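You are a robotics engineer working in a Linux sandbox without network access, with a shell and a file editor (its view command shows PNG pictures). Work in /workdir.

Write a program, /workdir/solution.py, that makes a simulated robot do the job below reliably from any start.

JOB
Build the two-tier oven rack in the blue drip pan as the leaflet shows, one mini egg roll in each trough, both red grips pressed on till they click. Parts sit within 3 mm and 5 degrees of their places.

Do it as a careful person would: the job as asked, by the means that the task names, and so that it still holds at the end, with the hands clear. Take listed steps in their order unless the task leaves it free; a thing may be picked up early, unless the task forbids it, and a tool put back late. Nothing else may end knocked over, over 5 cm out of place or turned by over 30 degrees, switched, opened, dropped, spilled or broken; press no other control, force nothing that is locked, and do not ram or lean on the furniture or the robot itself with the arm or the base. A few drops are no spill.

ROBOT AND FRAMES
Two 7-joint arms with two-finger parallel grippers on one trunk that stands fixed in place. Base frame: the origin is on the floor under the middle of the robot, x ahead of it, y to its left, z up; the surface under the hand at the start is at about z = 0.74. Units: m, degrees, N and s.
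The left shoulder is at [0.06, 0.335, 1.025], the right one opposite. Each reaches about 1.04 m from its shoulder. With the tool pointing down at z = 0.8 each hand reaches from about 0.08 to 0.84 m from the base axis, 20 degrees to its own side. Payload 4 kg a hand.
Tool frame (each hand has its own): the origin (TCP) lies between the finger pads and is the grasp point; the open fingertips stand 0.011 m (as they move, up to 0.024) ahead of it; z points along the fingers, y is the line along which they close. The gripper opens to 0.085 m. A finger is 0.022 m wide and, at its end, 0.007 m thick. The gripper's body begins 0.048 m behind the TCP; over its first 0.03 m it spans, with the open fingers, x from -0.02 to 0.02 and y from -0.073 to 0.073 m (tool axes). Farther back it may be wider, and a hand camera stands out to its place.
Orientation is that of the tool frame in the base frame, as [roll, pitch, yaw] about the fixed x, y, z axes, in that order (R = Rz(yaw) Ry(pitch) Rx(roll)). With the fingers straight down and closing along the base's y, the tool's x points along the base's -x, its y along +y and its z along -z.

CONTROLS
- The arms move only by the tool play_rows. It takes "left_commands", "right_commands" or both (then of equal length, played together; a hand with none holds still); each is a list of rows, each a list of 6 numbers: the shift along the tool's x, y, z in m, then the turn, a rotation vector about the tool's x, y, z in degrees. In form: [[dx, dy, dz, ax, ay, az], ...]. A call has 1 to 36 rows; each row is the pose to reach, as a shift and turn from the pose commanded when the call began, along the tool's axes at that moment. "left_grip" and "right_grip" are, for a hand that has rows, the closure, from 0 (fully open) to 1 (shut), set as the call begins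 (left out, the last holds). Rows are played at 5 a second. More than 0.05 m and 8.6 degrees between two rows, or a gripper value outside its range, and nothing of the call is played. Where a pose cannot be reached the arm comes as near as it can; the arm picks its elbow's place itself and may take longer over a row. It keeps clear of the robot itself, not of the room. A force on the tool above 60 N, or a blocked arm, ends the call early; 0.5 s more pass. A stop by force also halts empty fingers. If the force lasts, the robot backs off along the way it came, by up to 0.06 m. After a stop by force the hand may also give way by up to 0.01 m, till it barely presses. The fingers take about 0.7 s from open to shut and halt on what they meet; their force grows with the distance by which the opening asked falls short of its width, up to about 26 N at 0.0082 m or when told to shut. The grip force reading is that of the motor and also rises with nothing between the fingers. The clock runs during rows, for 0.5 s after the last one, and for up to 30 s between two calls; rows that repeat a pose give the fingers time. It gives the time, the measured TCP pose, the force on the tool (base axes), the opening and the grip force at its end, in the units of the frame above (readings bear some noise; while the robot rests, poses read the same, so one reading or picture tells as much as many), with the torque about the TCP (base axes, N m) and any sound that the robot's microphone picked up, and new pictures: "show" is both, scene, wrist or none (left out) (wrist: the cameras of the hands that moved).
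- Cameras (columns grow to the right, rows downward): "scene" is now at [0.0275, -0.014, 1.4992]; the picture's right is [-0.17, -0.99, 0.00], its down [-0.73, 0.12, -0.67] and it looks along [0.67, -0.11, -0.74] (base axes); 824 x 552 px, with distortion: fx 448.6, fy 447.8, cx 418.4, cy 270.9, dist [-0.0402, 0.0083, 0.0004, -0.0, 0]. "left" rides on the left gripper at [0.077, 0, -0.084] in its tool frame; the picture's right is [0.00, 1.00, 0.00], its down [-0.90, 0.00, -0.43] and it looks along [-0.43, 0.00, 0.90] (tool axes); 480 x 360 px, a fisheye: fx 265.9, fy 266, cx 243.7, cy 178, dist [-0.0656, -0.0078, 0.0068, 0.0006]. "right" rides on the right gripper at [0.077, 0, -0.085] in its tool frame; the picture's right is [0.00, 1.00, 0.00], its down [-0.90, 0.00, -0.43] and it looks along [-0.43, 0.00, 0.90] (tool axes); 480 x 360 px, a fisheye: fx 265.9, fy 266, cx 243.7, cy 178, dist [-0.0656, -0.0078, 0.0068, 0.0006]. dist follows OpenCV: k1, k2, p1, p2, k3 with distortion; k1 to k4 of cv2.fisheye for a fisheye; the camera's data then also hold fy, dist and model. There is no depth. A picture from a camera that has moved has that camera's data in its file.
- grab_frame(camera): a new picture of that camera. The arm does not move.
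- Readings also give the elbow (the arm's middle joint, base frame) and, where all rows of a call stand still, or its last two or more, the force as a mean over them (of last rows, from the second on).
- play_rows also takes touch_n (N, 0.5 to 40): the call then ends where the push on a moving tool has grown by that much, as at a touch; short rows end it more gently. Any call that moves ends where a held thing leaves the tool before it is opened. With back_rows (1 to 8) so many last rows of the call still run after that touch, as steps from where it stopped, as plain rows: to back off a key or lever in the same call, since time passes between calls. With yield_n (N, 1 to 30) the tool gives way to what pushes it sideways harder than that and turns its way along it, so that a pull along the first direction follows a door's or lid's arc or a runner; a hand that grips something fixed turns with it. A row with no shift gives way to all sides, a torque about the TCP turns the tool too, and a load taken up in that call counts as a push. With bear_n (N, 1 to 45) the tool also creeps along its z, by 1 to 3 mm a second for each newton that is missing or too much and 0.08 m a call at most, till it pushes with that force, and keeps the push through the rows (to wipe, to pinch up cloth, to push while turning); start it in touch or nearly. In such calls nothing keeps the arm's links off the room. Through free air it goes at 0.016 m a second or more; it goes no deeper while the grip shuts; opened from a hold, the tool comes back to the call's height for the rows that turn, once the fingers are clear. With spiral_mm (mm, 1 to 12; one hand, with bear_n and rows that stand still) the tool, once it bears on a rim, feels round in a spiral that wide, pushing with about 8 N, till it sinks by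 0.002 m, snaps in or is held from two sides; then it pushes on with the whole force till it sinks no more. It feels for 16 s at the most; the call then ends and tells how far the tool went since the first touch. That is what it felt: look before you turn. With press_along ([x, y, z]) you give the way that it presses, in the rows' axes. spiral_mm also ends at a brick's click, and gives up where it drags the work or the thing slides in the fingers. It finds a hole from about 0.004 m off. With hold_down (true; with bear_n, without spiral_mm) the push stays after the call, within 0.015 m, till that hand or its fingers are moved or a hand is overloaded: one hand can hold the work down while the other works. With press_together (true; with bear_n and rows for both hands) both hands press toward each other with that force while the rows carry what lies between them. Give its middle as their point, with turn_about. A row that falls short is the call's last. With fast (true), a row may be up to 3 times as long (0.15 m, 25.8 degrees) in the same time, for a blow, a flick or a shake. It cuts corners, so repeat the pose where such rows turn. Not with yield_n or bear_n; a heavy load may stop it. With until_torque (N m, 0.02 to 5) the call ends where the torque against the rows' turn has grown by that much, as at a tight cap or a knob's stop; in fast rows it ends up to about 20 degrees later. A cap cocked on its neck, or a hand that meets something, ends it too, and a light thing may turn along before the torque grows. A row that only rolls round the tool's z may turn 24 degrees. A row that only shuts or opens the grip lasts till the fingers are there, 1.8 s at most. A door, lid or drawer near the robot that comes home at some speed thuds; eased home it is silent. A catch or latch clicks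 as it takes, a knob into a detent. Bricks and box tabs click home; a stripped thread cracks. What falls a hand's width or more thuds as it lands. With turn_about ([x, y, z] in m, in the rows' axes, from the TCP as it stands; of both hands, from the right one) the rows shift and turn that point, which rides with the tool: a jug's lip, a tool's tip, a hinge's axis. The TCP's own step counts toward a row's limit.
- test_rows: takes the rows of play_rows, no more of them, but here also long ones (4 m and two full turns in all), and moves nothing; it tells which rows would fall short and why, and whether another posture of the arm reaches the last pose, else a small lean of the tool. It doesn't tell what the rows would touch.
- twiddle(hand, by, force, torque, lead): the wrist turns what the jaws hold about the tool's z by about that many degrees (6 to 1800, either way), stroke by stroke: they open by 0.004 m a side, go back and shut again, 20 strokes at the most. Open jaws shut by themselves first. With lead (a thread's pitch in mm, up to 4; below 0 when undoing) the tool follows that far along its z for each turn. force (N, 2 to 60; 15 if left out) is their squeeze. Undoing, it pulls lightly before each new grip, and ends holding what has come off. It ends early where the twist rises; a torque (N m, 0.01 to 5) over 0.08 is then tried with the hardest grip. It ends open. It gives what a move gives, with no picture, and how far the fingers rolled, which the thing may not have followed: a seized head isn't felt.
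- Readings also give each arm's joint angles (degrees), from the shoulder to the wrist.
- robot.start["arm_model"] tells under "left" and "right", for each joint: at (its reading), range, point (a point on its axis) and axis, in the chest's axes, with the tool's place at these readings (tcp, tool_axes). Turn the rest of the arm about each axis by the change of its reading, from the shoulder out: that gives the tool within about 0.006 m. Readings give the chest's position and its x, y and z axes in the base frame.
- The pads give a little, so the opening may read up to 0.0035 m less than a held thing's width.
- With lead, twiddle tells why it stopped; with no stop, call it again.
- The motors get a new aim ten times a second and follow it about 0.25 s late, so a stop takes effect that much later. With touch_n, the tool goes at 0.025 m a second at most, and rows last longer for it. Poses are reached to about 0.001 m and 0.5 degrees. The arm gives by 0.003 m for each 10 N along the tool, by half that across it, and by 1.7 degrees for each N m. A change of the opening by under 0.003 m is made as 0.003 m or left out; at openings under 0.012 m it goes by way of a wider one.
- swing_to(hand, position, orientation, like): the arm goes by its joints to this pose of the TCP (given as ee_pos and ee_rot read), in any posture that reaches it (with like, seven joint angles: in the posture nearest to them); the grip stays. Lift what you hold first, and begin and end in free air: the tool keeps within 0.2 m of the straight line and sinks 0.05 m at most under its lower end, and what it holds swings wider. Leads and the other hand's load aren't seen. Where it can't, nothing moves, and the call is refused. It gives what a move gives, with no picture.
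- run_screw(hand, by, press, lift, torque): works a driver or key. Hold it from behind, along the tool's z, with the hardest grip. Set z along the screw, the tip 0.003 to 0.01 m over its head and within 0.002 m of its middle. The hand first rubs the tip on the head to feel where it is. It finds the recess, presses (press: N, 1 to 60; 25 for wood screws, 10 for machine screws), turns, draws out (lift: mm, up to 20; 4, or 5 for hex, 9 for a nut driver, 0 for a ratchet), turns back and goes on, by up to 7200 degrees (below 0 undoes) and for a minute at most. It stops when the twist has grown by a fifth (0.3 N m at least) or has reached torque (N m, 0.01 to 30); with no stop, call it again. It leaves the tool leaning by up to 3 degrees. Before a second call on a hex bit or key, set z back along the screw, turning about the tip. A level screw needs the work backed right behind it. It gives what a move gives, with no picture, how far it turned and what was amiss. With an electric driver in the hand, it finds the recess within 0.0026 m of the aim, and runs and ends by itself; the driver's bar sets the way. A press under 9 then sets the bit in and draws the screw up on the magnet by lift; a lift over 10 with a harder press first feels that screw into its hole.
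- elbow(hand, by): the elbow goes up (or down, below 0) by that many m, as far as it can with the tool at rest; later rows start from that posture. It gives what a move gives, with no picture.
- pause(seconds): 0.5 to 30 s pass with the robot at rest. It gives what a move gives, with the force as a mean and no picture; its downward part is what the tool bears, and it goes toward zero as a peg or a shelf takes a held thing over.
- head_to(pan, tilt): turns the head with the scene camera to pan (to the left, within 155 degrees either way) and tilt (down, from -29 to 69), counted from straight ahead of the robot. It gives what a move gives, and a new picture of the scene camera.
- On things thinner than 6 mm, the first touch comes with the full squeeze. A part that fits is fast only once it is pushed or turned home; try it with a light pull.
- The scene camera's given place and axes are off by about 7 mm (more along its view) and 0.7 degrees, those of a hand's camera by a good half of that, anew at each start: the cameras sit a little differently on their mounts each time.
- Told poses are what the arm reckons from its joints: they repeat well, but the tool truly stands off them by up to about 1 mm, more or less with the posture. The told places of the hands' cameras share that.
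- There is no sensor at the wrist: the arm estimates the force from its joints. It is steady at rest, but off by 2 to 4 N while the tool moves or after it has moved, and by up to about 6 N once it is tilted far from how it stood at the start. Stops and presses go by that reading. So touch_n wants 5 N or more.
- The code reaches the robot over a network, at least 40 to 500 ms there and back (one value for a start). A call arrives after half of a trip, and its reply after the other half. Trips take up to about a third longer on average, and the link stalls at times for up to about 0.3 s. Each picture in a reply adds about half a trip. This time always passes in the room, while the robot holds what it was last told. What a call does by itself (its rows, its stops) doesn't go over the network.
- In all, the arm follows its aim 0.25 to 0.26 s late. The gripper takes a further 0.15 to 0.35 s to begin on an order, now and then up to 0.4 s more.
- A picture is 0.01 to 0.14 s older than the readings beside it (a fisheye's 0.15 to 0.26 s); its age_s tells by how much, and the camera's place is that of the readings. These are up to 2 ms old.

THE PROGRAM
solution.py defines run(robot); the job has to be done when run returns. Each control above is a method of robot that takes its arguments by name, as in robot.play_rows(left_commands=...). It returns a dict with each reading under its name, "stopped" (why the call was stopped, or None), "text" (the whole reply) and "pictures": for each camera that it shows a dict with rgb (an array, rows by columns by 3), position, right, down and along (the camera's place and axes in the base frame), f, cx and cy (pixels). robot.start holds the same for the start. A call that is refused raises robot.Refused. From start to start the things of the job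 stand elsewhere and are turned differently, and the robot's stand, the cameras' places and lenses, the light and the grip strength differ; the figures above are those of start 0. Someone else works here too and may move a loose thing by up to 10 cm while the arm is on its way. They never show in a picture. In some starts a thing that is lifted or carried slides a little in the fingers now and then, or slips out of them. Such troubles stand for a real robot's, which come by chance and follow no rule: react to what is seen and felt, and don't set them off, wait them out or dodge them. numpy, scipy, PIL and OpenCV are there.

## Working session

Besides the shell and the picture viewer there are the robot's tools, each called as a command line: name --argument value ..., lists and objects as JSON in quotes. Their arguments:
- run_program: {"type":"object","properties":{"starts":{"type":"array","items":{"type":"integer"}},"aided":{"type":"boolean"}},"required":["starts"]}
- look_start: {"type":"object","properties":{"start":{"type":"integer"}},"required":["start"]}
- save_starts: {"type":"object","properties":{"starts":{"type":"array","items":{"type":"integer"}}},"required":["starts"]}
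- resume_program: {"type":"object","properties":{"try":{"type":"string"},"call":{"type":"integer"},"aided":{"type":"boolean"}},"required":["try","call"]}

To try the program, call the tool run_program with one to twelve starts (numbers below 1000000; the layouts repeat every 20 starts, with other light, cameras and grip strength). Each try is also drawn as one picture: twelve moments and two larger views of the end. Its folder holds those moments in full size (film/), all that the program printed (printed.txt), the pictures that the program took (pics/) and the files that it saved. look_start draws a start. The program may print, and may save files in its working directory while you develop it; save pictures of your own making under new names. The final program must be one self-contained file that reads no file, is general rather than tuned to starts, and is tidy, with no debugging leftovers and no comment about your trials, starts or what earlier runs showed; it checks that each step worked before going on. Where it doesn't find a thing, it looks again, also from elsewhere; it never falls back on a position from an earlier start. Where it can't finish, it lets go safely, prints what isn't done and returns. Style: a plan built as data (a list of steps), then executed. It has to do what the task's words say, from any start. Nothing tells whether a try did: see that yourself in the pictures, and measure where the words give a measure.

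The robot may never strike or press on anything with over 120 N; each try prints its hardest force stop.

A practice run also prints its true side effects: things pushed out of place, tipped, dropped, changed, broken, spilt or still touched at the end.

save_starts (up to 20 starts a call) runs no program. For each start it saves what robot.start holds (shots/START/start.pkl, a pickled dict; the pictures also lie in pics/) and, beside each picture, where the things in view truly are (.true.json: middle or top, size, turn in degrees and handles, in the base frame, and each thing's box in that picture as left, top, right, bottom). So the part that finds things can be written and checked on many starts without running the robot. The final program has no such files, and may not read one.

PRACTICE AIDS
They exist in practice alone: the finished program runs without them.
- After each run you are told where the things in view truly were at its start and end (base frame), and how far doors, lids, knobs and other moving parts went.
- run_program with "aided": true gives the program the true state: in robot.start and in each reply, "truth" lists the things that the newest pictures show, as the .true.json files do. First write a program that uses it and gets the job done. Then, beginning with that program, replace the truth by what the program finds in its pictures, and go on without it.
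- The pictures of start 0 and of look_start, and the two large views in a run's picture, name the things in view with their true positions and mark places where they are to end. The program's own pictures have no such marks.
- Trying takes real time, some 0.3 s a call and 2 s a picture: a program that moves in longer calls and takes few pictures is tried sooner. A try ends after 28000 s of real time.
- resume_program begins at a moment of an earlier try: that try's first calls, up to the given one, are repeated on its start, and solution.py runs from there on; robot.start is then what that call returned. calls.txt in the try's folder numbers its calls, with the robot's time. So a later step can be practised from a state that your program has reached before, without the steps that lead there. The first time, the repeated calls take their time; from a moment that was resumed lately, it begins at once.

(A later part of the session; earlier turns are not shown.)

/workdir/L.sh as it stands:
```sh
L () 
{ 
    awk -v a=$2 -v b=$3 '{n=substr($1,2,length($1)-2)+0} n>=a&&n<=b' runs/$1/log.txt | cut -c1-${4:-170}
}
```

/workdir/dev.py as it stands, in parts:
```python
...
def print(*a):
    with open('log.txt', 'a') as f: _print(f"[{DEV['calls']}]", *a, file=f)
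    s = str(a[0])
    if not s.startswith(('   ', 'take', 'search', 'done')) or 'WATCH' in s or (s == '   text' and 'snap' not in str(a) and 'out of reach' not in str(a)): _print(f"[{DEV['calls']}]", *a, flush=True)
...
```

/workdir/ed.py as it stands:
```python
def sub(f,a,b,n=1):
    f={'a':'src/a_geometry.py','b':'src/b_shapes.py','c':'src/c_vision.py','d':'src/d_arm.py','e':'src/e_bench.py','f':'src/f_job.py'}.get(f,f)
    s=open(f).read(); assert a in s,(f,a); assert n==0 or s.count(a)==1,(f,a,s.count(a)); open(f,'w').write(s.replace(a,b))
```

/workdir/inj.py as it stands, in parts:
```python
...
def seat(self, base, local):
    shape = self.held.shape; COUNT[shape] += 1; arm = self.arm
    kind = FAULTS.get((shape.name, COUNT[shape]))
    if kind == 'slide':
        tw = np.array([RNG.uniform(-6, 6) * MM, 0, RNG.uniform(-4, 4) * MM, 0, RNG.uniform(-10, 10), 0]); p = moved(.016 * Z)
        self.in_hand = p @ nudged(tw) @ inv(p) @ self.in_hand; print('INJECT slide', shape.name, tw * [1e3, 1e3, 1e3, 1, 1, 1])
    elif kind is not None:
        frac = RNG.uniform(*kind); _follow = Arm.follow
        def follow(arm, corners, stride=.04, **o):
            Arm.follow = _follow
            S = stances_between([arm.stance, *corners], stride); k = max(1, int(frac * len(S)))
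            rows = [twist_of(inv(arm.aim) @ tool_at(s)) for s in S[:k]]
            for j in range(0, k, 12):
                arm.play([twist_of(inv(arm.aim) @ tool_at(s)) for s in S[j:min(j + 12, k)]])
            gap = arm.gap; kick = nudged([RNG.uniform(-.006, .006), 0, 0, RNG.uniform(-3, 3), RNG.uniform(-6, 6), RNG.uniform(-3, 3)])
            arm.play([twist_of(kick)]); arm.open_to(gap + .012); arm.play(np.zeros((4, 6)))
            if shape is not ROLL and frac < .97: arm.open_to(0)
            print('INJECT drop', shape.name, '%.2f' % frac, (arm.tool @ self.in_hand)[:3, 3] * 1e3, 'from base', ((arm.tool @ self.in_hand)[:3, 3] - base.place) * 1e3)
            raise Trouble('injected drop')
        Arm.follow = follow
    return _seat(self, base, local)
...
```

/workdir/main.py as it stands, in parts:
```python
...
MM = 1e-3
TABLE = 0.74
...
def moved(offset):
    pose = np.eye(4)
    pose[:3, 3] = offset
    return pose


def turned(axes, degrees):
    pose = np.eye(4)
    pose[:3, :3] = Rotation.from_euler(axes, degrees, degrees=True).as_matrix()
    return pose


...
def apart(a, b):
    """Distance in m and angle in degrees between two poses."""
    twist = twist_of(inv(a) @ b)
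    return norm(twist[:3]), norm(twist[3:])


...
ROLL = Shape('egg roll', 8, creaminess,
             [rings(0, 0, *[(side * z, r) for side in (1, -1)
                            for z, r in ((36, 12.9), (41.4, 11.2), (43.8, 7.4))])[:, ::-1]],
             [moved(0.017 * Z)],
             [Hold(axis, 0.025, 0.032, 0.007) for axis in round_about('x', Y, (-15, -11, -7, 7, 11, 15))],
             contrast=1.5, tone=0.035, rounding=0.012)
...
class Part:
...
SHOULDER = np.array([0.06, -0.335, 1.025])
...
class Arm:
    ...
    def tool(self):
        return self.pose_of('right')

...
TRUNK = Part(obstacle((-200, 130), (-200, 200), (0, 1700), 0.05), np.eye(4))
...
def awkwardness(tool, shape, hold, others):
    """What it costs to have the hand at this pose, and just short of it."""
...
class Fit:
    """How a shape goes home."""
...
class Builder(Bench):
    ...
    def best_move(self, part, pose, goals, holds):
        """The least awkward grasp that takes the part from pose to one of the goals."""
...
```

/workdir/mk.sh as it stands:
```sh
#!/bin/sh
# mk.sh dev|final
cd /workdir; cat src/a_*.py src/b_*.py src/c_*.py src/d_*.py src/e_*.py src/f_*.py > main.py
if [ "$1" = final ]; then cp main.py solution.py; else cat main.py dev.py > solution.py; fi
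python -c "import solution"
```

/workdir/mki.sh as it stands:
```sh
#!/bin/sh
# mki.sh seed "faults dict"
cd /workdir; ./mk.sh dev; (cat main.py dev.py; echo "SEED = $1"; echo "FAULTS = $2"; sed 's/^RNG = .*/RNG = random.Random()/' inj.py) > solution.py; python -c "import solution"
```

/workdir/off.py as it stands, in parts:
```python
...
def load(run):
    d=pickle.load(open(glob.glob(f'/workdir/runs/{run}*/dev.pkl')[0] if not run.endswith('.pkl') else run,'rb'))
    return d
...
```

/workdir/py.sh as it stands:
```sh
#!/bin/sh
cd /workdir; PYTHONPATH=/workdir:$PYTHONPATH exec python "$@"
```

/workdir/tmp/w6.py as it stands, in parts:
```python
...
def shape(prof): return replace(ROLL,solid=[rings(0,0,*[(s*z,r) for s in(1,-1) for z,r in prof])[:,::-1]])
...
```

run_program --starts '[24,26,21,25]' --aided true

```text
start 24: the program ran to its end; ended at 818 s after 384 calls; force stops 0; side effects: none; picture: runs/039_start24/film.png
truly, at the start (base frame, m): blue drip pan middle [0.676, -0.161, 0.749], turned -91.0 degrees; black lower rack middle [0.438, -0.49, 0.763], turned 65.0 degrees; silver upper rack middle [0.693, -0.463, 0.762], turned 78.0 degrees; rack leg middle [0.545, -0.019, 0.783], turned -108.0 degrees; rack leg middle [0.533, -0.057, 0.783], turned -108.0 degrees; rack leg middle [0.52, -0.095, 0.783], turned -108.0 degrees; rack leg middle [0.508, -0.133, 0.783], turned -108.0 degrees; mini egg roll middle [0.512, 0.221, 0.757], turned 5.0 degrees; mini egg roll middle [0.517, 0.169, 0.757], turned 5.0 degrees; mini egg roll middle [0.522, 0.118, 0.757], turned 5.0 degrees; mini egg roll middle [0.526, 0.066, 0.757], turned 5.0 degrees; mini egg roll middle [0.632, 0.232, 0.757], turned 5.0 degrees; mini egg roll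 middle [0.636, 0.18, 0.757], turned 5.0 degrees; mini egg roll middle [0.641, 0.129, 0.757], turned 5.0 degrees; mini egg roll middle [0.646, 0.077, 0.757], turned 5.0 degrees; red grip middle [0.549, -0.217, 0.748], turned -57.0 degrees
truly, at the end (base frame, m): blue drip pan middle [0.676, -0.161, 0.749], turned -91.0 degrees; black lower rack middle [0.676, -0.162, 0.767], turned 89.0 degrees; silver upper rack middle [0.676, -0.163, 0.838], turned 89.0 degrees; rack leg middle [0.733, -0.263, 0.793], turned -108.0 degrees; rack leg middle [0.735, -0.063, 0.793], turned -169.0 degrees; rack leg middle [0.619, -0.062, 0.793], turned -49.0 degrees; rack leg middle [0.617, -0.262, 0.793], turned -106.0 degrees; mini egg roll middle [0.676, -0.228, 0.769], turned -1.0 degrees; mini egg roll middle [0.675, -0.228, 0.841], turned -1.0 degrees; mini egg roll middle [0.675, -0.14, 0.841], turned -1.0 degrees; mini egg roll middle [0.676, -0.184, 0.841], turned -1.0 degrees; mini egg roll middle [0.678, -0.096, 0.769], turned -1.0 degrees; mini egg roll middle [0.676, -0.14, 0.769], turned -1.0 degrees; mini egg roll middle [0.676, -0.184, 0.769], turned -1.0 degrees; mini egg roll middle [0.677, -0.097, 0.841], turned -1.0 degrees; red grip middle [0.677, -0.063, 0.858], turned -91.0 degrees
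[88] egg roll into the lower trough at -22 mm: the egg roll sits 2.5 mm off its place, or askew
[270]    text ['stopped in row 11 (right hand): the held thing left the tool; the commanded pose is now the measured one']
[270] red grip on to the tab at 100 mm: stopped in row 11 (right hand): the held thing left the tool; the commanded pose is now the measured one
[271] red grip on to the tab at 100 mm: the red grip has slipped out of the hand
[383] VERDICT ok lower rack 1.0/1.0/0 egg roll 1.7/2.0/0 leg 1.3/2.2/0 upper rack 1.0/2.0/0 red grip 0.7/2.1/0
[383] cpu 48 views 120

start 26: the program ran to its end; ended at 918 s after 378 calls; force stops 0; side effects: none; picture: runs/039_start26/film.png
truly, at the start (base frame, m): blue drip pan middle [0.687, -0.332, 0.749], turned 87.0 degrees; black lower rack middle [0.516, -0.549, 0.763], turned -85.0 degrees; silver upper rack middle [0.8, -0.602, 0.762], turned 16.0 degrees; rack leg middle [0.477, -0.197, 0.783], turned -78.0 degrees; rack leg middle [0.486, -0.237, 0.783], turned -78.0 degrees; rack leg middle [0.494, -0.276, 0.783], turned -78.0 degrees; rack leg middle [0.503, -0.315, 0.783], turned -78.0 degrees; mini egg roll middle [0.593, 0.094, 0.757], turned -22.0 degrees; mini egg roll middle [0.574, 0.046, 0.757], turned -22.0 degrees; mini egg roll middle [0.555, -0.002, 0.757], turned -22.0 degrees; mini egg roll middle [0.536, -0.051, 0.757], turned -22.0 degrees; mini egg roll middle [0.705, 0.05, 0.757], turned -22.0 degrees; mini egg roll middle [0.685, 0.002, 0.757], turned -22.0 degrees; mini egg roll middle [0.666, -0.047, 0.757], turned -22.0 degrees; mini egg roll middle [0.647, -0.095, 0.757], turned -22.0 degrees; red grip middle [0.537, -0.391, 0.748], turned -47.0 degrees
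truly, at the end (base frame, m): blue drip pan middle [0.687, -0.332, 0.749], turned 87.0 degrees; black lower rack middle [0.687, -0.333, 0.767], turned -93.0 degrees; silver upper rack middle [0.688, -0.333, 0.838], turned 87.0 degrees; rack leg middle [0.75, -0.235, 0.793], turned -41.0 degrees; rack leg middle [0.625, -0.43, 0.793], turned -19.0 degrees; rack leg middle [0.634, -0.23, 0.793], turned -82.0 degrees; rack leg middle [0.741, -0.435, 0.793], turned -19.0 degrees; mini egg roll middle [0.686, -0.355, 0.769], turned 177.0 degrees; mini egg roll middle [0.69, -0.267, 0.841], turned 177.0 degrees; mini egg roll middle [0.688, -0.311, 0.841], turned 177.0 degrees; mini egg roll middle [0.687, -0.355, 0.841], turned 177.0 degrees; mini egg roll middle [0.69, -0.267, 0.769], turned 177.0 degrees; mini egg roll middle [0.688, -0.311, 0.769], turned 177.0 degrees; mini egg roll middle [0.685, -0.399, 0.769], turned 177.0 degrees; mini egg roll middle [0.685, -0.398, 0.841], turned 177.0 degrees; red grip middle [0.692, -0.233, 0.858], turned 87.0 degrees
[377] VERDICT ok lower rack 1.0/1.0/0 egg roll 1.5/1.8/0 leg 1.6/1.6/0 upper rack 1.0/1.4/0 red grip 1.2/0.9/0
[377] cpu 42 views 111

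start 21: the program ran to its end; ended at 834 s after 331 calls; force stops 0; side effects: none; picture: runs/039_start21/film.png
truly, at the start (base frame, m): blue drip pan middle [0.633, -0.178, 0.749], turned -99.0 degrees; black lower rack middle [0.463, -0.472, 0.763], turned -85.0 degrees; silver upper rack middle [0.702, -0.498, 0.762], turned -1.0 degrees; rack leg middle [0.482, -0.081, 0.783], turned -86.0 degrees; rack leg middle [0.485, -0.121, 0.783], turned -86.0 degrees; rack leg middle [0.487, -0.161, 0.783], turned -86.0 degrees; rack leg middle [0.49, -0.201, 0.783], turned -86.0 degrees; mini egg roll middle [0.446, 0.166, 0.757], turned -1.0 degrees; mini egg roll middle [0.445, 0.114, 0.757], turned -1.0 degrees; mini egg roll middle [0.445, 0.062, 0.757], turned -1.0 degrees; mini egg roll middle [0.444, 0.01, 0.757], turned -1.0 degrees; mini egg roll middle [0.566, 0.164, 0.757], turned -1.0 degrees; mini egg roll middle [0.565, 0.112, 0.757], turned -1.0 degrees; mini egg roll middle [0.565, 0.06, 0.757], turned -1.0 degrees; mini egg roll middle [0.564, 0.008, 0.757], turned -1.0 degrees; red grip middle [0.409, -0.196, 0.748], turned 124.0 degrees
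truly, at the end (base frame, m): blue drip pan middle [0.633, -0.178, 0.749], turned -99.0 degrees; black lower rack middle [0.632, -0.177, 0.767], turned -98.0 degrees; silver upper rack middle [0.632, -0.177, 0.838], turned 82.0 degrees; rack leg middle [0.676, -0.284, 0.793], turned -91.0 degrees; rack leg middle [0.704, -0.086, 0.793], turned -124.0 degrees; rack leg middle [0.59, -0.069, 0.793], turned -35.0 degrees; rack leg middle [0.561, -0.267, 0.793], turned -35.0 degrees; mini egg roll middle [0.623, -0.242, 0.769], turned -8.0 degrees; mini egg roll middle [0.622, -0.242, 0.841], turned -8.0 degrees; mini egg roll middle [0.636, -0.155, 0.841], turned -8.0 degrees; mini egg roll middle [0.629, -0.198, 0.841], turned -8.0 degrees; mini egg roll middle [0.642, -0.112, 0.769], turned -8.0 degrees; mini egg roll middle [0.635, -0.155, 0.769], turned -8.0 degrees; mini egg roll middle [0.629, -0.199, 0.769], turned -8.0 degrees; mini egg roll middle [0.642, -0.111, 0.841], turned -8.0 degrees; red grip middle [0.647, -0.078, 0.858], turned -99.0 degrees
[330] VERDICT CHECK lower rack 1.4/1.4/1 egg roll 1.0/2.2/1 leg 1.8/3.0/0 upper rack 0.0/1.4/1 red grip 1.1/2.1/1
[330] cpu 37 views 101

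start 25: the program ran to its end; ended at 882 s after 402 calls; force stops 0; side effects: none; picture: runs/039_start25/film.png
truly, at the start (base frame, m): blue drip pan middle [0.653, -0.139, 0.749], turned -86.0 degrees; black lower rack middle [0.445, -0.403, 0.763], turned -95.0 degrees; silver upper rack middle [0.625, -0.39, 0.762], turned -93.0 degrees; rack leg middle [0.522, -0.02, 0.783], turned -119.0 degrees; rack leg middle [0.502, -0.054, 0.783], turned -119.0 degrees; rack leg middle [0.483, -0.089, 0.783], turned -119.0 degrees; rack leg middle [0.463, -0.124, 0.783], turned -119.0 degrees; mini egg roll middle [0.504, 0.233, 0.757], turned 8.0 degrees; mini egg roll middle [0.511, 0.182, 0.757], turned 8.0 degrees; mini egg roll middle [0.518, 0.13, 0.757], turned 8.0 degrees; mini egg roll middle [0.525, 0.079, 0.757], turned 8.0 degrees; mini egg roll middle [0.623, 0.249, 0.757], turned 8.0 degrees; mini egg roll middle [0.63, 0.198, 0.757], turned 8.0 degrees; mini egg roll middle [0.637, 0.146, 0.757], turned 8.0 degrees; mini egg roll middle [0.644, 0.095, 0.757], turned 8.0 degrees; red grip middle [0.365, -0.007, 0.748], turned -173.0 degrees
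truly, at the end (base frame, m): blue drip pan middle [0.653, -0.139, 0.749], turned -86.0 degrees; black lower rack middle [0.653, -0.14, 0.767], turned -86.0 degrees; silver upper rack middle [0.653, -0.14, 0.838], turned -86.0 degrees; rack leg middle [0.718, -0.235, 0.793], turned -115.0 degrees; rack leg middle [0.704, -0.036, 0.793], turned -116.0 degrees; rack leg middle [0.588, -0.044, 0.793], turned -116.0 degrees; rack leg middle [0.602, -0.244, 0.793], turned -55.0 degrees; mini egg roll middle [0.648, -0.075, 0.841], turned 4.0 degrees; mini egg roll middle [0.658, -0.206, 0.841], turned 4.0 degrees; mini egg roll middle [0.65, -0.119, 0.841], turned 4.0 degrees; mini egg roll middle [0.654, -0.163, 0.841], turned 4.0 degrees; mini egg roll middle [0.648, -0.074, 0.769], turned 4.0 degrees; mini egg roll middle [0.652, -0.118, 0.769], turned 4.0 degrees; mini egg roll middle [0.655, -0.162, 0.769], turned 4.0 degrees; mini egg roll middle [0.659, -0.206, 0.769], turned 4.0 degrees; red grip middle [0.646, -0.04, 0.858], turned -86.0 degrees
[73] egg roll into the lower trough at -66 mm: the egg roll sits 3.0 mm off its place, or askew
[212]    WATCH silver upper rack [0.53, -0.395, 0.762] -93.0 0
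[212] upper rack on to the legs: the upper rack has moved
[220] upper rack on to the legs: the upper rack is not where it was
[301]    text ['stopped in row 2 (right hand): the held thing left the tool; the commanded pose is now the measured one']
[301] red grip on to the tab at 100 mm: stopped in row 2 (right hand): the held thing left the tool; the commanded pose is now the measured one
[302] red grip on to the tab at 100 mm: the red grip has slipped out of the hand
[401] VERDICT ok lower rack 1.0/1.0/0 egg roll 1.7/2.4/0 leg 0.7/1.2/0 upper rack 0.0/1.0/0 red grip 0.2/0.8/0
[401] cpu 61 views 132
```

```bash
cd /workdir; grep -h -B3 "centred" runs/039_start21/log.txt | cut -c1-150 | grep -v "^--" | tail -28; grep -h centred runs/039_start2[456]/log.txt | cut -c1-75; grep -h -A1 -B4 "sits" runs/039_start2[45]/log.txt | cut -c1-150
```

```text
[56]    fit lower rack  0.84/1 moved 1.1 0.5 (-0.2 1.0 -0.4|-0.4 t0)
[58]    fit drip pan  1.00/1 moved 0.1 0.0 (-0.2 1.1 0.0|0.5 t0)
[58]    fit lower rack  0.83/1 moved 0.1 0.1 (-0.1 0.2 -0.4|-0.4 t0)
[58]    centred lower rack calls 4 lift 2.7 true [0. 1.] 1.0 F [-2.1, -1.7, 1.0] [-2.3, -2.1, -2.1]
[126]    fit lower rack  0.86/1 moved 0.4 0.1 (-0.4 0.2 0.0|-0.3 t0)
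[128]    lowered short 2.3 [0.6, -2.3, 0.5] [-10.7, 59.0, -35.3, 63.5, 32.8, 66.7, -92.0]
[130]    fit drip pan  1.00/0 moved 0.4 0.1 (-0.3 1.0 0.0|0.7 t0)
[130]    centred leg calls 2 lift 2.0 true [-1.  1.] 1.0 F [0.6, -2.3, 0.5] [1.1, -2.5, -0.3]
[142]    fit lower rack  0.89/1 moved 0.4 0.3 (-0.2 1.5 0.0|-0.6 t0)
[144]    lowered short -0.6 [-1.7, -2.8, 6.2] [5.0, 69.0, -50.8, 48.8, 49.7, 73.3, -20.9]
[146]    fit drip pan  0.83/0 moved 0.4 0.0 (-0.8 1.1 0.0|0.2 t0)
[146]    centred leg calls 2 lift 0.0 true [-1.  1.] 1.0 F [-1.7, -2.8, 6.2] [-1.5, -2.0, 2.2]
[158]    fit lower rack  0.89/1 moved 0.5 0.3 (-0.5 1.0 0.0|-0.9 t0)
[160]    lowered short -0.4 [-1.0, -1.2, 4.5] [-0.7, 68.8, -67.8, 70.4, 62.0, 78.0, 48.8]
[162]    fit drip pan  1.00/0 moved 0.1 0.1 (-1.1 1.9 0.0|0.4 t0)
[162]    centred leg calls 2 lift 0.0 true [-1.  1.] 1.0 F [-1.0, -1.2, 4.5] [-0.2, -0.7, 1.0]
[176]    lowered short -0.1 [-1.1, -1.7, 4.0] [-27.9, 65.0, -71.8, 91.2, 64.3, 73.1, 56.2]
[178]    fit drip pan  1.00/1 moved 0.5 0.2 (-0.2 0.7 0.0|0.1 t0)
[178]    fit lower rack  0.90/1 moved 0.7 0.3 (0.7 0.6 0.0|-0.5 t0)
[178]    centred leg calls 2 lift 0.0 true [-1.  1.] 1.0 F [-1.1, -1.7, 4.0] [-0.7, -1.3, -0.1]
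[200]    fit upper rack  0.77/1 moved 0.6 0.1 (0.2 0.5 0.7|-0.8 t0)
[202]    fit drip pan  0.98/1 moved 0.2 0.0 (-0.6 -0.5 0.0|0.3 t0)
[202]    fit upper rack  0.80/1 moved 0.2 0.0 (-0.4 0.8 0.7|-0.8 t0)
[202]    centred upper rack calls 6 lift 2.4 true [ 0. -1.] 1.0 F [0.1, -1.7, 1.6] [0.5, -1.1, -1.4]
[56]    centred lower rack calls 4 lift 2.6 true [0. 0.] 0.0 F [1.2, -2.0, 
[148]    centred leg calls 6 lift -0.2 true [0. 0.] 0.0 F [-1.4, -0.1, 6.9]
[166]    centred leg calls 4 lift 0.0 true [1. 0.] 0.0 F [-2.4, -0.4, 5.0] 
[182]    centred leg calls 2 lift 0.0 true [1. 0.] 0.0 F [-1.4, -0.1, 4.7] 
[203]    centred leg calls 6 lift 2.5 true [ 0. -1.] 0.0 F [0.1, 1.2, 1.4] 
[223]    centred upper rack calls 2 lift 2.4 true [ 0. -1.] 0.0 F [-0.3, 1.
[56]    centred lower rack calls 2 lift 2.2 true [0. 0.] 0.0 F [-0.8, -0.4,
[146]    centred leg calls 6 lift -0.1 true [ 0. -1.] 0.0 F [-3.2, -0.4, 4.
[164]    centred leg calls 4 lift 0.1 true [ 0. -1.] 0.0 F [-2.4, -1.0, 5.1
[181]    centred leg calls 2 lift 0.0 true [ 0. -1.] 0.0 F [-0.2, -0.8, 3.5
[201]    centred leg calls 6 lift 2.6 true [ 0. -1.] 0.0 F [-1.9, 0.1, 0.4]
[254]    centred upper rack calls 2 lift 2.3 true [1. 0.] 0.0 F [-1.3, 0.3,
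[60]    centred lower rack calls 4 lift 0.0 true [ 0. -1.] 0.0 F [3.2, -0.8
[137]    centred leg calls 6 lift -0.3 true [ 2. -1.] 1.0 F [0.4, -1.5, 3.4
[154]    centred leg calls 2 lift 0.0 true [ 2. -1.] 1.0 F [-0.9, -0.4, 5.4
[172]    centred leg calls 4 lift 3.0 true [1. 0.] 1.0 F [0.7, -1.3, 0.9] [
[190]    centred leg calls 4 lift 1.8 true [ 0. -1.] 0.0 F [-0.2, 0.2, 4.2]
[215]    centred upper rack calls 4 lift 2.5 true [ 1. -1.] 0.0 F [0.5, 0.3
[83]    fit lower rack  0.91/1 moved 0.1 0.0 (0.3 -0.2 0.0|0.0 t0)
[88]    fit drip pan  1.00/1 moved 0.0 0.1 (-0.4 -0.0 0.0|0.1 t0)
[88]    fit lower rack  0.92/1 moved 0.2 0.0 (0.1 -0.3 0.0|0.0 t0)
[88]    fit egg roll  0.98/1 moved 2.3 0.2 (-0.0 0.0 0.0|-0.2 t17)
[88] egg roll into the lower trough at -22 mm: the egg roll sits 2.5 mm off its place, or askew
[88] take egg roll cost 1.9 [   0.68   -0.14    0.79    7.     -0.15 -181.21] -> [   0.68   -0.14    0.79    7.     -0.12 -180.99]
--
[73]    fit egg roll  0.69/1 moved 2.8 0.2 (-7.0 -0.5 0.0|0.7 t11)
[73]    fit egg roll  0.96/1 moved 5.8 0.0 (0.5 0.1 0.0|0.5 t11)
[73]    fit egg roll  0.70/1 moved 1.7 0.4 (12.7 1.1 0.0|0.0 t11)
[73]    fit egg roll  0.62/1 moved 3.1 0.8 (19.2 1.5 0.0|-0.3 t11)
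[73] egg roll into the lower trough at -66 mm: the egg roll sits 3.0 mm off its place, or askew
[73] take egg roll cost 0.9 [   0.65   -0.08    0.79    6.98    0.55 -175.51] -> [   0.65   -0.08    0.79    6.98    0.55 -175.49]
```

```bash
cd /workdir; source L.sh; L 039_start24 74 88 140 | grep -v "fit egg roll  0.[0-7]"; L 039_start25 60 73 140 | grep -v "fit egg roll  0.[0-7]"
```

```text
[76]    fit egg roll  0.99/1 moved 0.6 0.4 (0.2 0.5 -0.0|-0.0 t0)
[78]    fit egg roll  0.94/1 moved 0.4 0.1 (0.4 0.8 -0.0|0.1 t0)
[78]    fit egg roll  0.92/1 moved 7.6 0.1 (0.5 0.8 -0.0|0.1 t0)
[78]    unmoved True
[81]    took gap 25.1 F 0.8 [30.8, 70.7, -44.0, 42.4, 51.3, 63.6, -58.6]
[83]    load egg roll (-0.3 -0.1 0.2|0.0 t17) gap 25.1 F 1.1
[83]    fit drip pan  1.00/1 moved 0.2 0.1 (-0.5 -0.0 0.0|0.1 t0)
[83]    fit lower rack  0.91/1 moved 0.1 0.0 (0.3 -0.2 0.0|0.0 t0)
[88]    fit drip pan  1.00/1 moved 0.0 0.1 (-0.4 -0.0 0.0|0.1 t0)
[88]    fit lower rack  0.92/1 moved 0.2 0.0 (0.1 -0.3 0.0|0.0 t0)
[88]    fit egg roll  0.98/1 moved 2.3 0.2 (-0.0 0.0 0.0|-0.2 t17)
[88] egg roll into the lower trough at -22 mm: the egg roll sits 2.5 mm off its place, or askew
[88] take egg roll cost 1.9 [   0.68   -0.14    0.79    7.     -0.15 -181.21] -> [   0.68   -0.14    0.79    7.     -0.12 -180.99]
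[62]    fit egg roll  0.95/1 moved 0.4 0.5 (-0.5 0.2 -0.0|-0.2 t0)
[62]    fit egg roll  0.95/1 moved 7.7 0.5 (-0.5 0.2 -0.0|-0.2 t0)
[62]    fit egg roll  0.95/1 moved 8.3 0.5 (-0.4 0.2 -0.0|-0.2 t0)
[64]    fit egg roll  0.89/1 moved 0.6 0.3 (0.2 0.3 -0.0|-0.5 t0)
[64]    fit egg roll  0.89/1 moved 7.3 0.3 (0.2 0.3 -0.0|-0.5 t0)
[64]    unmoved True
[66]    took gap 25.2 F 0.8 [41.1, 72.2, -33.4, 34.3, 45.3, 61.4, -57.6]
[68]    load egg roll (-0.3 0.2 -0.2|0.4 t18) gap 25.2 F 0.8
[68]    fit drip pan  1.00/1 moved 0.3 0.0 (0.1 -0.5 0.0|0.4 t0)
[68]    fit lower rack  0.93/1 moved 0.6 0.0 (0.3 -0.1 0.0|0.4 t0)
[73]    fit drip pan  1.00/1 moved 0.8 0.1 (-0.4 0.1 0.0|0.3 t0)
[73]    fit lower rack  0.90/1 moved 0.4 0.2 (-0.3 0.1 0.0|0.5 t0)
[73]    fit egg roll  0.95/1 moved 2.3 0.0 (0.5 0.1 0.0|0.5 t11)
[73]    fit egg roll  0.96/1 moved 5.8 0.0 (0.5 0.1 0.0|0.5 t11)
[73] egg roll into the lower trough at -66 mm: the egg roll sits 3.0 mm off its place, or askew
[73] take egg roll cost 0.9 [   0.65   -0.08    0.79    6.98    0.55 -175.51] -> [   0.65   -0.08    0.79    6.98    0.55 -175.49]
```

```bash
cd /workdir; ./py.sh - <<'E'
from ed import sub
sub('inj.py',"""    elif kind is not None:""","""    elif isinstance(kind, int):
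        self.in_hand = moved(kind * MM * arm.tool[2, :3]) @ self.in_hand; print('INJECT down', shape.name, kind)
    elif kind is not None:""")
E
./mki.sh 1 "{('upper rack',1):(.75,.96),('leg',1):12,('leg',3):6,('lower rack',1):7,('red grip',1):9,('upper rack',2):6}"
```

```text
(no output)
```

run_program --starts '[27,28,29]' --aided true

```text
start 27: the program ran to its end; ended at 1057 s after 456 calls; force stops 0; side effects: none; picture: runs/040_start27/film.png
truly, at the start (base frame, m): blue drip pan middle [0.601, -0.116, 0.749], turned -91.0 degrees; black lower rack middle [0.454, -0.416, 0.763], turned 100.0 degrees; silver upper rack middle [0.646, -0.366, 0.762], turned -96.0 degrees; rack leg middle [0.417, -0.069, 0.783], turned -75.0 degrees; rack leg middle [0.427, -0.108, 0.783], turned -75.0 degrees; rack leg middle [0.438, -0.146, 0.783], turned -75.0 degrees; rack leg middle [0.449, -0.185, 0.783], turned -75.0 degrees; mini egg roll middle [0.497, 0.267, 0.757], turned -7.0 degrees; mini egg roll middle [0.491, 0.215, 0.757], turned -7.0 degrees; mini egg roll middle [0.485, 0.163, 0.757], turned -7.0 degrees; mini egg roll middle [0.479, 0.112, 0.757], turned -7.0 degrees; mini egg roll middle [0.617, 0.253, 0.757], turned -7.0 degrees; mini egg roll middle [0.611, 0.201, 0.757], turned -7.0 degrees; mini egg roll middle [0.604, 0.149, 0.757], turned -7.0 degrees; mini egg roll middle [0.598, 0.098, 0.757], turned -7.0 degrees; red grip middle [0.428, 0.005, 0.748], turned -159.0 degrees
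truly, at the end (base frame, m): blue drip pan middle [0.601, -0.116, 0.749], turned -91.0 degrees; black lower rack middle [0.601, -0.116, 0.767], turned 90.0 degrees; silver upper rack middle [0.601, -0.116, 0.838], turned -90.0 degrees; rack leg middle [0.658, -0.216, 0.793], turned -76.0 degrees; rack leg middle [0.659, -0.016, 0.793], turned -6.0 degrees; rack leg middle [0.543, -0.016, 0.793], turned 74.0 degrees; rack leg middle [0.543, -0.216, 0.793], turned 134.0 degrees; mini egg roll middle [0.601, -0.093, 0.769], turned 180.0 degrees; mini egg roll middle [0.6, -0.181, 0.769], turned 180.0 degrees; mini egg roll middle [0.6, -0.183, 0.841], turned 180.0 degrees; mini egg roll middle [0.6, -0.095, 0.841], turned 180.0 degrees; mini egg roll middle [0.601, -0.139, 0.841], turned 0.0 degrees; mini egg roll middle [0.602, -0.049, 0.769], turned 180.0 degrees; mini egg roll middle [0.6, -0.137, 0.769], turned 180.0 degrees; mini egg roll middle [0.601, -0.051, 0.841], turned 180.0 degrees; red grip middle [0.601, -0.016, 0.858], turned -90.0 degrees
[51] INJECT down lower rack 7
[53] SLID lower rack (0.5 -0.3 7.4|-0.6 t0) in tool [-0.34  0.53 -7.4 ]
[62] egg roll into the lower trough at -66 mm: the egg roll cannot be reached
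[132] INJECT down leg 12
[134] SLID leg (1.0 -0.4 12.8|0.0 t0) in tool [  0.8   -0.66 -12.8 ]
[142] GAUGED slide 12.4
[179] INJECT down leg 6
[181] SLID leg (-0.1 0.3 6.0|0.0 t0) in tool [ 0.27 -0.17 -6.  ]
[189] GAUGED slide 6.2
[237] INJECT drop upper rack 0.77 [ 608.8  -148.85  856.36] from base [  7.63 -32.95 112.36]
[237] upper rack on to the legs: injected drop
[238] SLID upper rack (-8.0 4.7 78.3|-9.0 t8) in tool [ -1.01  -5.18 -78.66]
[238] check the lower tier: the upper rack has slipped out of the hand
[263] SLID upper rack (0.2 0.9 0.3|-0.2 t8) in tool [ 0.91  0.24 -0.24]
[278] INJECT down upper rack 6
[280] SLID upper rack (0.0 0.0 6.5|-0.7 t0) in tool [ 0.03 -0.   -6.5 ]
[311] INJECT down red grip 9
[314] SLID red grip (0.4 0.4 9.1|89.6 t0) in tool [ 0.37 -0.41 -9.1 ]
[420]    WATCH mini egg roll [0.571, 0.228, 0.758] 30.0 126
[422] egg roll into the upper trough at 22 mm: the egg roll is not where it was
[455] VERDICT ok lower rack 0.0/0.0/1 egg roll 1.4/1.7/1 leg 1.0/2.0/0 upper rack 0.0/0.0/1 red grip 0.0/1.7/1
[455] cpu 56 views 133

start 28: the program ran to its end; ended at 944 s after 433 calls; force stops 0; side effects: none; picture: runs/040_start28/film.png
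truly, at the start (base frame, m): blue drip pan middle [0.645, -0.128, 0.749], turned -85.0 degrees; black lower rack middle [0.447, -0.421, 0.763], turned -83.0 degrees; silver upper rack middle [0.643, -0.406, 0.762], turned -81.0 degrees; rack leg middle [0.476, -0.012, 0.783], turned -88.0 degrees; rack leg middle [0.477, -0.052, 0.783], turned -88.0 degrees; rack leg middle [0.479, -0.092, 0.783], turned -88.0 degrees; rack leg middle [0.48, -0.132, 0.783], turned -88.0 degrees; mini egg roll middle [0.466, 0.241, 0.757], turned 15.0 degrees; mini egg roll middle [0.479, 0.191, 0.757], turned 15.0 degrees; mini egg roll middle [0.493, 0.141, 0.757], turned 15.0 degrees; mini egg roll middle [0.507, 0.091, 0.757], turned 15.0 degrees; mini egg roll middle [0.581, 0.273, 0.757], turned 15.0 degrees; mini egg roll middle [0.595, 0.223, 0.757], turned 15.0 degrees; mini egg roll middle [0.609, 0.173, 0.757], turned 15.0 degrees; mini egg roll middle [0.622, 0.122, 0.757], turned 15.0 degrees; red grip middle [0.4, -0.026, 0.748], turned -61.0 degrees
truly, at the end (base frame, m): blue drip pan middle [0.645, -0.128, 0.749], turned -85.0 degrees; black lower rack middle [0.645, -0.129, 0.767], turned -85.0 degrees; silver upper rack middle [0.645, -0.129, 0.838], turned -85.0 degrees; rack leg middle [0.711, -0.223, 0.793], turned -23.0 degrees; rack leg middle [0.694, -0.024, 0.793], turned -23.0 degrees; rack leg middle [0.578, -0.034, 0.793], turned -24.0 degrees; rack leg middle [0.596, -0.233, 0.793], turned -24.0 degrees; mini egg roll middle [0.639, -0.064, 0.841], turned 5.0 degrees; mini egg roll middle [0.65, -0.195, 0.841], turned 5.0 degrees; mini egg roll middle [0.643, -0.108, 0.841], turned 5.0 degrees; mini egg roll middle [0.647, -0.152, 0.841],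 turned 5.0 degrees; mini egg roll middle [0.639, -0.064, 0.769], turned 5.0 degrees; mini egg roll middle [0.643, -0.107, 0.769], turned 5.0 degrees; mini egg roll middle [0.647, -0.151, 0.769], turned 5.0 degrees; mini egg roll middle [0.651, -0.195, 0.769], turned -175.0 degrees; red grip middle [0.636, -0.03, 0.858], turned -85.0 degrees
[48] INJECT down lower rack 7
[50] SLID lower rack (0.3 0.1 6.2|0.3 t0) in tool [ 0.02  0.35 -6.2 ]
[104]    WATCH mini egg roll [0.556, 0.197, 0.758] -64.0 43
[106] egg roll into the lower trough at 66 mm: the egg roll is not where it was
[143] INJECT down leg 12
[145] SLID leg (-0.8 0.8 11.4|0.0 t0) in tool [  0.13  -0.25 -11.46]
[153] GAUGED slide 12.1
[184] INJECT down leg 6
[186] SLID leg (-0.7 0.8 5.8|0.0 t0) in tool [ 1.03 -0.09 -5.8 ]
[194] GAUGED slide 5.7
[238] INJECT drop upper rack 0.89 [ 644.71 -122.74  857.72] from base [  0.23   5.65 113.72]
[238] upper rack on to the legs: injected drop
[239] SLID upper rack (-0.9 -1.4 27.7|0.3 t0) in tool [ -0.67  -0.2  -27.75]
[239] check the lower tier: the upper rack has slipped out of the hand
[280] INJECT down upper rack 6
[282] SLID upper rack (0.2 0.1 6.4|0.4 t0) in tool [ 0.13  0.25 -6.4 ]
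[315] INJECT down red grip 9
[317] SLID red grip (-0.6 -0.0 9.2|-89.9 t0) in tool [ 0.23 -0.04 -9.22]
[334]    text ['stopped in row 2 (right hand): the held thing left the tool; the commanded pose is now the measured one']
[334] red grip on to the tab at 100 mm: stopped in row 2 (right hand): the held thing left the tool; the commanded pose is now the measured one
[335] red grip on to the tab at 100 mm: the red grip has slipped out of the hand
[432] VERDICT ok lower rack 1.0/1.0/0 egg roll 1.1/2.1/0 leg 0.8/0.8/0 upper rack 0.0/1.0/0 red grip 0.7/1.6/0
[432] cpu 62 views 137

start 29: the program ran to its end; ended at 1005 s after 404 calls; force stops 0; side effects: none; picture: runs/040_start29/film.png
truly, at the start (base frame, m): blue drip pan middle [0.622, -0.181, 0.749], turned -88.0 degrees; black lower rack middle [0.5, -0.506, 0.763], turned -84.0 degrees; silver upper rack middle [0.667, -0.509, 0.762], turned -89.0 degrees; rack leg middle [0.495, -0.141, 0.783], turned -96.0 degrees; rack leg middle [0.491, -0.181, 0.783], turned -96.0 degrees; rack leg middle [0.487, -0.221, 0.783], turned -96.0 degrees; rack leg middle [0.483, -0.261, 0.783], turned -96.0 degrees; mini egg roll middle [0.481, 0.175, 0.757], turned 9.0 degrees; mini egg roll middle [0.489, 0.123, 0.757], turned 9.0 degrees; mini egg roll middle [0.497, 0.072, 0.757], turned 9.0 degrees; mini egg roll middle [0.505, 0.02, 0.757], turned 9.0 degrees; mini egg roll middle [0.6, 0.193, 0.757], turned 9.0 degrees; mini egg roll middle [0.608, 0.142, 0.757], turned 9.0 degrees; mini egg roll middle [0.616, 0.09, 0.757], turned 9.0 degrees; mini egg roll middle [0.624, 0.039, 0.757], turned 9.0 degrees; red grip middle [0.412, -0.154, 0.748], turned -34.0 degrees
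truly, at the end (base frame, m): blue drip pan middle [0.623, -0.181, 0.749], turned -88.0 degrees; black lower rack middle [0.623, -0.181, 0.767], turned -88.0 degrees; silver upper rack middle [0.623, -0.182, 0.838], turned -88.0 degrees; rack leg middle [0.685, -0.279, 0.793], turned -93.0 degrees; rack leg middle [0.677, -0.079, 0.793], turned -93.0 degrees; rack leg middle [0.561, -0.083, 0.793], turned -93.0 degrees; rack leg middle [0.569, -0.283, 0.793], turned -33.0 degrees; mini egg roll middle [0.62, -0.116, 0.841], turned 2.0 degrees; mini egg roll middle [0.624, -0.248, 0.841], turned 2.0 degrees; mini egg roll middle [0.622, -0.16, 0.841], turned 2.0 degrees; mini egg roll middle [0.624, -0.204, 0.841], turned 2.0 degrees; mini egg roll middle [0.62, -0.116, 0.769], turned 2.0 degrees; mini egg roll middle [0.621, -0.16, 0.769], turned 2.0 degrees; mini egg roll middle [0.624, -0.204, 0.769], turned 2.0 degrees; mini egg roll middle [0.625, -0.247, 0.769], turned 2.0 degrees; red grip middle [0.627, -0.281, 0.858], turned 92.0 degrees
[48] INJECT down lower rack 7
[50] SLID lower rack (0.1 -0.0 6.6|-0.6 t0) in tool [-0.03  0.15 -6.6 ]
[125] INJECT down leg 12
[127] SLID leg (1.1 -0.6 12.2|0.0 t0) in tool [  1.13  -0.54 -12.2 ]
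[135] GAUGED slide 12.2
[165] INJECT down leg 6
[167] SLID leg (0.5 -0.6 6.4|0.0 t0) in tool [ 0.71 -0.13 -6.4 ]
[175] GAUGED slide 5.8
[224] INJECT drop upper rack 0.82 [ 622.24 -175.25  855.46] from base [ -0.41   6.48 111.46]
[224] upper rack on to the legs: injected drop
[225] SLID upper rack (0.6 -1.2 25.4|-0.0 t0) in tool [ -0.1    0.08 -25.47]
[225] check the lower tier: the upper rack has slipped out of the hand
[265] INJECT down upper rack 6
[267] SLID upper rack (0.2 -0.6 5.9|0.0 t1) in tool [-0.59  0.17 -5.9 ]
[301] INJECT down red grip 9
[403] VERDICT ok lower rack 0.0/0.0/0 egg roll 1.6/1.7/0 leg 0.6/0.6/0 upper rack 1.0/1.0/0 red grip 1.1/0.5/0
[403] cpu 42 views 121
```

```bash
cd /workdir; grep -h "take egg\|search egg" runs/040_start27/log.txt | cut -c1-150; grep -h "take .* cost [0-9][0-9]" runs/03[5-9]*/log.txt runs/04*/log.txt | cut -c1-140 | tail -20
```

```text
[44] search egg roll 8 missing 0 cpu 8
[62] take egg roll cost 105.0 [   0.61    0.25    0.78   13.46  -11.9  -188.54] -> [  0.61  -0.05   0.79 -14.72  10.29  -2.  ]
[62] take egg roll cost 5.5 [  0.61   0.2    0.77   5.67 -10.79  -7.55] -> [   0.61   -0.05    0.79   -6.81   10.11 -181.29]
[77] take egg roll cost 2.5 [  0.5    0.27   0.77   5.59 -10.83  -7.98] -> [   0.61   -0.09    0.79   -6.82   10.1  -181.26]
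[93] take egg roll cost 2.1 [  0.6    0.15   0.77   5.61 -10.82  -7.87] -> [   0.6    -0.14    0.79   -6.82   10.1  -181.24]
[109] take egg roll cost 2.0 [ 0.49  0.21  0.77  6.94 -0.89 -7.27] -> [   0.6    -0.18    0.79   -7.      0.07 -180.57]
[368] take egg roll cost 5.4 [ 0.6   0.1   0.77 -8.15 -9.06 -6.73] -> [   0.61   -0.05    0.86    7.03    9.95 -179.99]
[384] take egg roll cost 4.8 [ 0.49  0.16  0.77  6.95 -0.82 -6.75] -> [   0.6    -0.18    0.86   -7.      0.07 -180.58]
[400] take egg roll cost 1.3 [ 0.48  0.11  0.77 -6.95  0.84 -6.9 ] -> [   0.6    -0.1     0.86    7.     -0.05 -180.4 ]
[416] take egg roll cost 8.0 [  0.61   0.25   0.78  13.46 -11.9   -8.54] -> [   0.6    -0.13    0.86  -14.79   10.19 -181.63]
[430] search egg roll 1 missing 0 cpu 54
[438] take egg roll cost 3.2 [   0.57    0.23    0.77    9.59  -11.81 -150.61] -> [   0.6    -0.14    0.86   -6.91  -15.73 -179.34]
[218] take leg cost 10.5 [  0.59   0.01   0.77   0.75 -34.99 -33.23] -> [   0.6    -0.03    0.81  -46.02  -36.35 -231.7 ]
[179] take upper rack cost 31.3 [  0.64  -0.49   0.77  -3.28 -14.64 -12.61] -> [  0.52  -0.18   0.84 -14.64  -3.27 -77.4 ]
[190] take upper rack cost 30.9 [  0.67  -0.52   0.77  -0.28 -15.    -1.07] -> [  0.55  -0.27   0.84 -14.78  -2.57 -80.12]
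[190] take upper rack cost 43.3 [  0.84  -0.49   0.77   0.89 -39.99   1.27] -> [   0.65   -0.17    0.84   39.82    3.79 -264.56]
[190] take upper rack cost 43.3 [  0.84  -0.49   0.77   0.89 -39.99   1.27] -> [   0.65   -0.17    0.84   39.82    3.79 -264.56]
[190] take upper rack cost 43.3 [  0.84  -0.49   0.77   0.89 -39.99   1.27] -> [   0.65   -0.17    0.84   39.82    3.79 -264.56]
[190] take upper rack cost 43.3 [  0.84  -0.49   0.77   0.89 -39.99   1.27] -> [   0.65   -0.17    0.84   39.82    3.79 -264.56]
[190] take upper rack cost 43.3 [  0.84  -0.49   0.77   0.89 -39.99   1.27] -> [   0.65   -0.17    0.84   39.82    3.79 -264.56]
[190] take upper rack cost 43.3 [  0.84  -0.49   0.77   0.89 -39.99   1.27] -> [   0.65   -0.17    0.84   39.82    3.79 -264.56]
[182] take upper rack cost 30.6 [   0.8    -0.6     0.77   11.16  -38.41 -163.8 ] -> [  0.69  -0.34   0.84  39.96  -1.85 -92.64]
[418] take egg roll cost 14.0 [   0.66   -0.23    0.8    -6.35   -5.58 -174.75] -> [   0.65   -0.11    0.86    7.1    -0.71 -174.75]
[425] take egg roll cost 12.4 [   0.66   -0.23    0.8    -6.31   -5.63 -174.27] -> [   0.65   -0.11    0.86    7.1    -0.71 -174.75]
[430] take egg roll cost 12.2 [   0.66   -0.23    0.8    -6.32   -5.61 -174.45] -> [   0.65   -0.11    0.86    7.1    -0.71 -174.75]
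[435] take egg roll cost 12.3 [   0.66   -0.23    0.8    -6.31   -5.63 -174.35] -> [   0.65   -0.11    0.86    7.1    -0.71 -174.75]
[441] take egg roll cost 12.6 [   0.66   -0.23    0.8    -6.3    -5.64 -174.17] -> [   0.65   -0.11    0.86    7.1    -0.71 -174.75]
[446] take egg roll cost 12.4 [   0.66   -0.23    0.8    -6.3    -5.65 -174.17] -> [   0.65   -0.11    0.86    7.1    -0.71 -174.75]
[322] take leg cost 11.1 [   0.72   -0.14    0.76  -36.62  -16.34 -241.13] -> [   0.63   -0.44    0.81   55.88   -8.09 -278.24]
[329] take leg cost 11.6 [   0.72   -0.14    0.76  -36.85  -15.82 -241.95] -> [   0.63   -0.44    0.81   55.88   -8.09 -278.24]
[62] take egg roll cost 105.0 [   0.61    0.25    0.78   13.46  -11.9  -188.54] -> [  0.61  -0.05   0.79 -14.72  10.29  -2.  ]
```

```bash
cd /workdir; grep -n "ROLL: Fit\|ROLL: (" src_c*/f_job.py; grep -n "facing(" src_c4/*.py | cut -c1-170
```

```text
src_c5/f_job.py:70:        ROLL: Fit('lay', (90,), 0.012, 0.06, (0.0022, 4)),
src_c6/f_job.py:74:        ROLL: Fit('lay', (90,), 0.012, 0.06, (0.0022, 4)),
src_c7/f_job.py:74:        ROLL: Fit('lay', (90,), 0.012, 0.06, (0.0025, 4)),
src_c4/e_job.py:119:            part = Part(shape, facing(found.pose, X if shape is ROLL else -Y))
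src_c4/e_job.py:158:def facing(pose, direction):
src_c4/e_job.py:448:            part.pose = facing(part.pose, base.pose[:3, 0])
```

```bash
cd /workdir; ./py.sh - <<'E'
from ed import sub
sub('f',"ROLL: Fit('lay', (90,),","ROLL: Fit('lay', (90, 270),")
sub('f',"total = cost + awkwardness(goal @ grasp, shape, hold, others)","total = cost + awkwardness(goal @ grasp, shape, hold, others) + apart(pose, goal)[1] / 400")
E
./mk.sh dev; cat > tmp/reach.py <<'E'
from off import *
import json
B=Builder.__new__(Builder); B.parts=[]; B.fixtures=[TRUNK]; B.held=None
far=[]
for s in range(20):
    T={}
    for f in glob.glob(f'shots/{s}/pics/*.true.json')+glob.glob(f'shots/{s}/*.true.json'):
        j=json.load(open(f)); j=j if isinstance(j,list) else j.get('things',j)
        for t in j: T[t['name'],tuple(t['centre'])]=t
    P=[t for t in T.values() if t['name']=='blue drip pan'][0]; R=max([t for t in T.values() if t['name']=='mini egg roll'],key=lambda t:norm(t['centre']-SHOULDER))
    print(s,P['centre'][:2],P['yaw'],R['centre'][:2],R['yaw'],'%.3f'%norm((R['centre']-SHOULDER)[:2]),end=' | ' if s%2==0 else '\n')
pan=moved([.62,-.15,TABLE])@turned('z',-90)
for yaw in (0,-20,20,60,90,130):
    print('yaw',yaw)
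    for x in (.5,.6,.7):
        row=[]
        for y in (.22,.26,.30,.34,.38,.42):
            p=Part(ROLL,moved([x,y,.757])@turned('z',yaw)); row.append(B.best_move(p,p.pose,[pan@moved([-.066,0,.029])@turned('z',a) for a in (90,270)],ROLL.holds).cost)
        print('  ',x,np.round(row,0))
E
./py.sh tmp/reach.py
```

```text
0 [0.626, -0.146] -76.0 [0.637, 0.238] 7.0 0.813 | 1 [0.633, -0.178] -99.0 [0.566, 0.164] -1.0 0.711
2 [0.465, -0.221] -90.0 [0.459, 0.19] 17.0 0.659 | 3 [0.54, -0.193] -94.0 [0.503, 0.179] -4.0 0.679
4 [0.676, -0.161] -91.0 [0.632, 0.232] 5.0 0.805 | 5 [0.653, -0.139] -86.0 [0.623, 0.249] 8.0 0.811
6 [0.687, -0.332] 87.0 [0.705, 0.05] -22.0 0.751 | 7 [0.601, -0.116] -91.0 [0.617, 0.253] -7.0 0.810
8 [0.645, -0.128] -85.0 [0.582, 0.273] 15.0 0.801 | 9 [0.622, -0.18] -88.0 [0.6, 0.193] 9.0 0.755
10 [0.588, -0.281] -98.0 [0.566, 0.122] -12.0 0.682 | 11 [0.619, -0.092] -98.0 [0.629, 0.289] -3.0 0.844
12 [0.622, -0.124] -85.0 [0.633, 0.273] 10.0 0.835 | 13 [0.555, -0.107] -87.0 [0.566, 0.252] -15.0 0.775
14 [0.588, -0.141] -90.0 [0.588, 0.249] -1.0 0.787 | 15 [0.557, -0.148] -91.0 [0.558, 0.221] 13.0 0.746
16 [0.501, -0.231] -94.0 [0.501, 0.138] -12.0 0.647 | 17 [0.518, -0.182] -77.0 [0.553, 0.167] -5.0 0.704
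18 [0.547, -0.271] 100.0 [0.498, 0.155] -12.0 0.657 | 19 [0.652, -0.171] -85.0 [0.642, 0.173] -6.0 0.773
yaw 0
   0.5 [ 1.  1.  2.  4.  9. inf]
   0.6 [  1.   3.   6. 125. 134.  inf]
   0.7 [  6. 122. 127.  inf  inf  inf]
yaw -20
   0.5 [ 1.  1.  3.  5. inf inf]
   0.6 [ 2.  4. inf inf inf inf]
   0.7 [130.  inf  inf  inf  inf  inf]
yaw 20
   0.5 [  1.   1.   1.   3.   6. 117.]
   0.6 [  1.   2.   5.   9. 117. 126.]
   0.7 [  4.   8. 113. 119. 127.  inf]
yaw 60
   0.5 [1. 1. 1. 2. 2. 4.]
   0.6 [1. 2. 2. 3. 5. 9.]
   0.7 [  2.   4.   6.   8. 112. 121.]
yaw 90
   0.5 [1. 1. 1. 2. 2. 4.]
   0.6 [ 1.  2.  3.  4.  6. 10.]
   0.7 [  4.   6.   9. 115.  inf  inf]
yaw 130
   0.5 [ 1.  2.  3.  4. inf inf]
   0.6 [ 3. inf inf inf inf inf]
   0.7 [inf inf inf inf inf inf]
```

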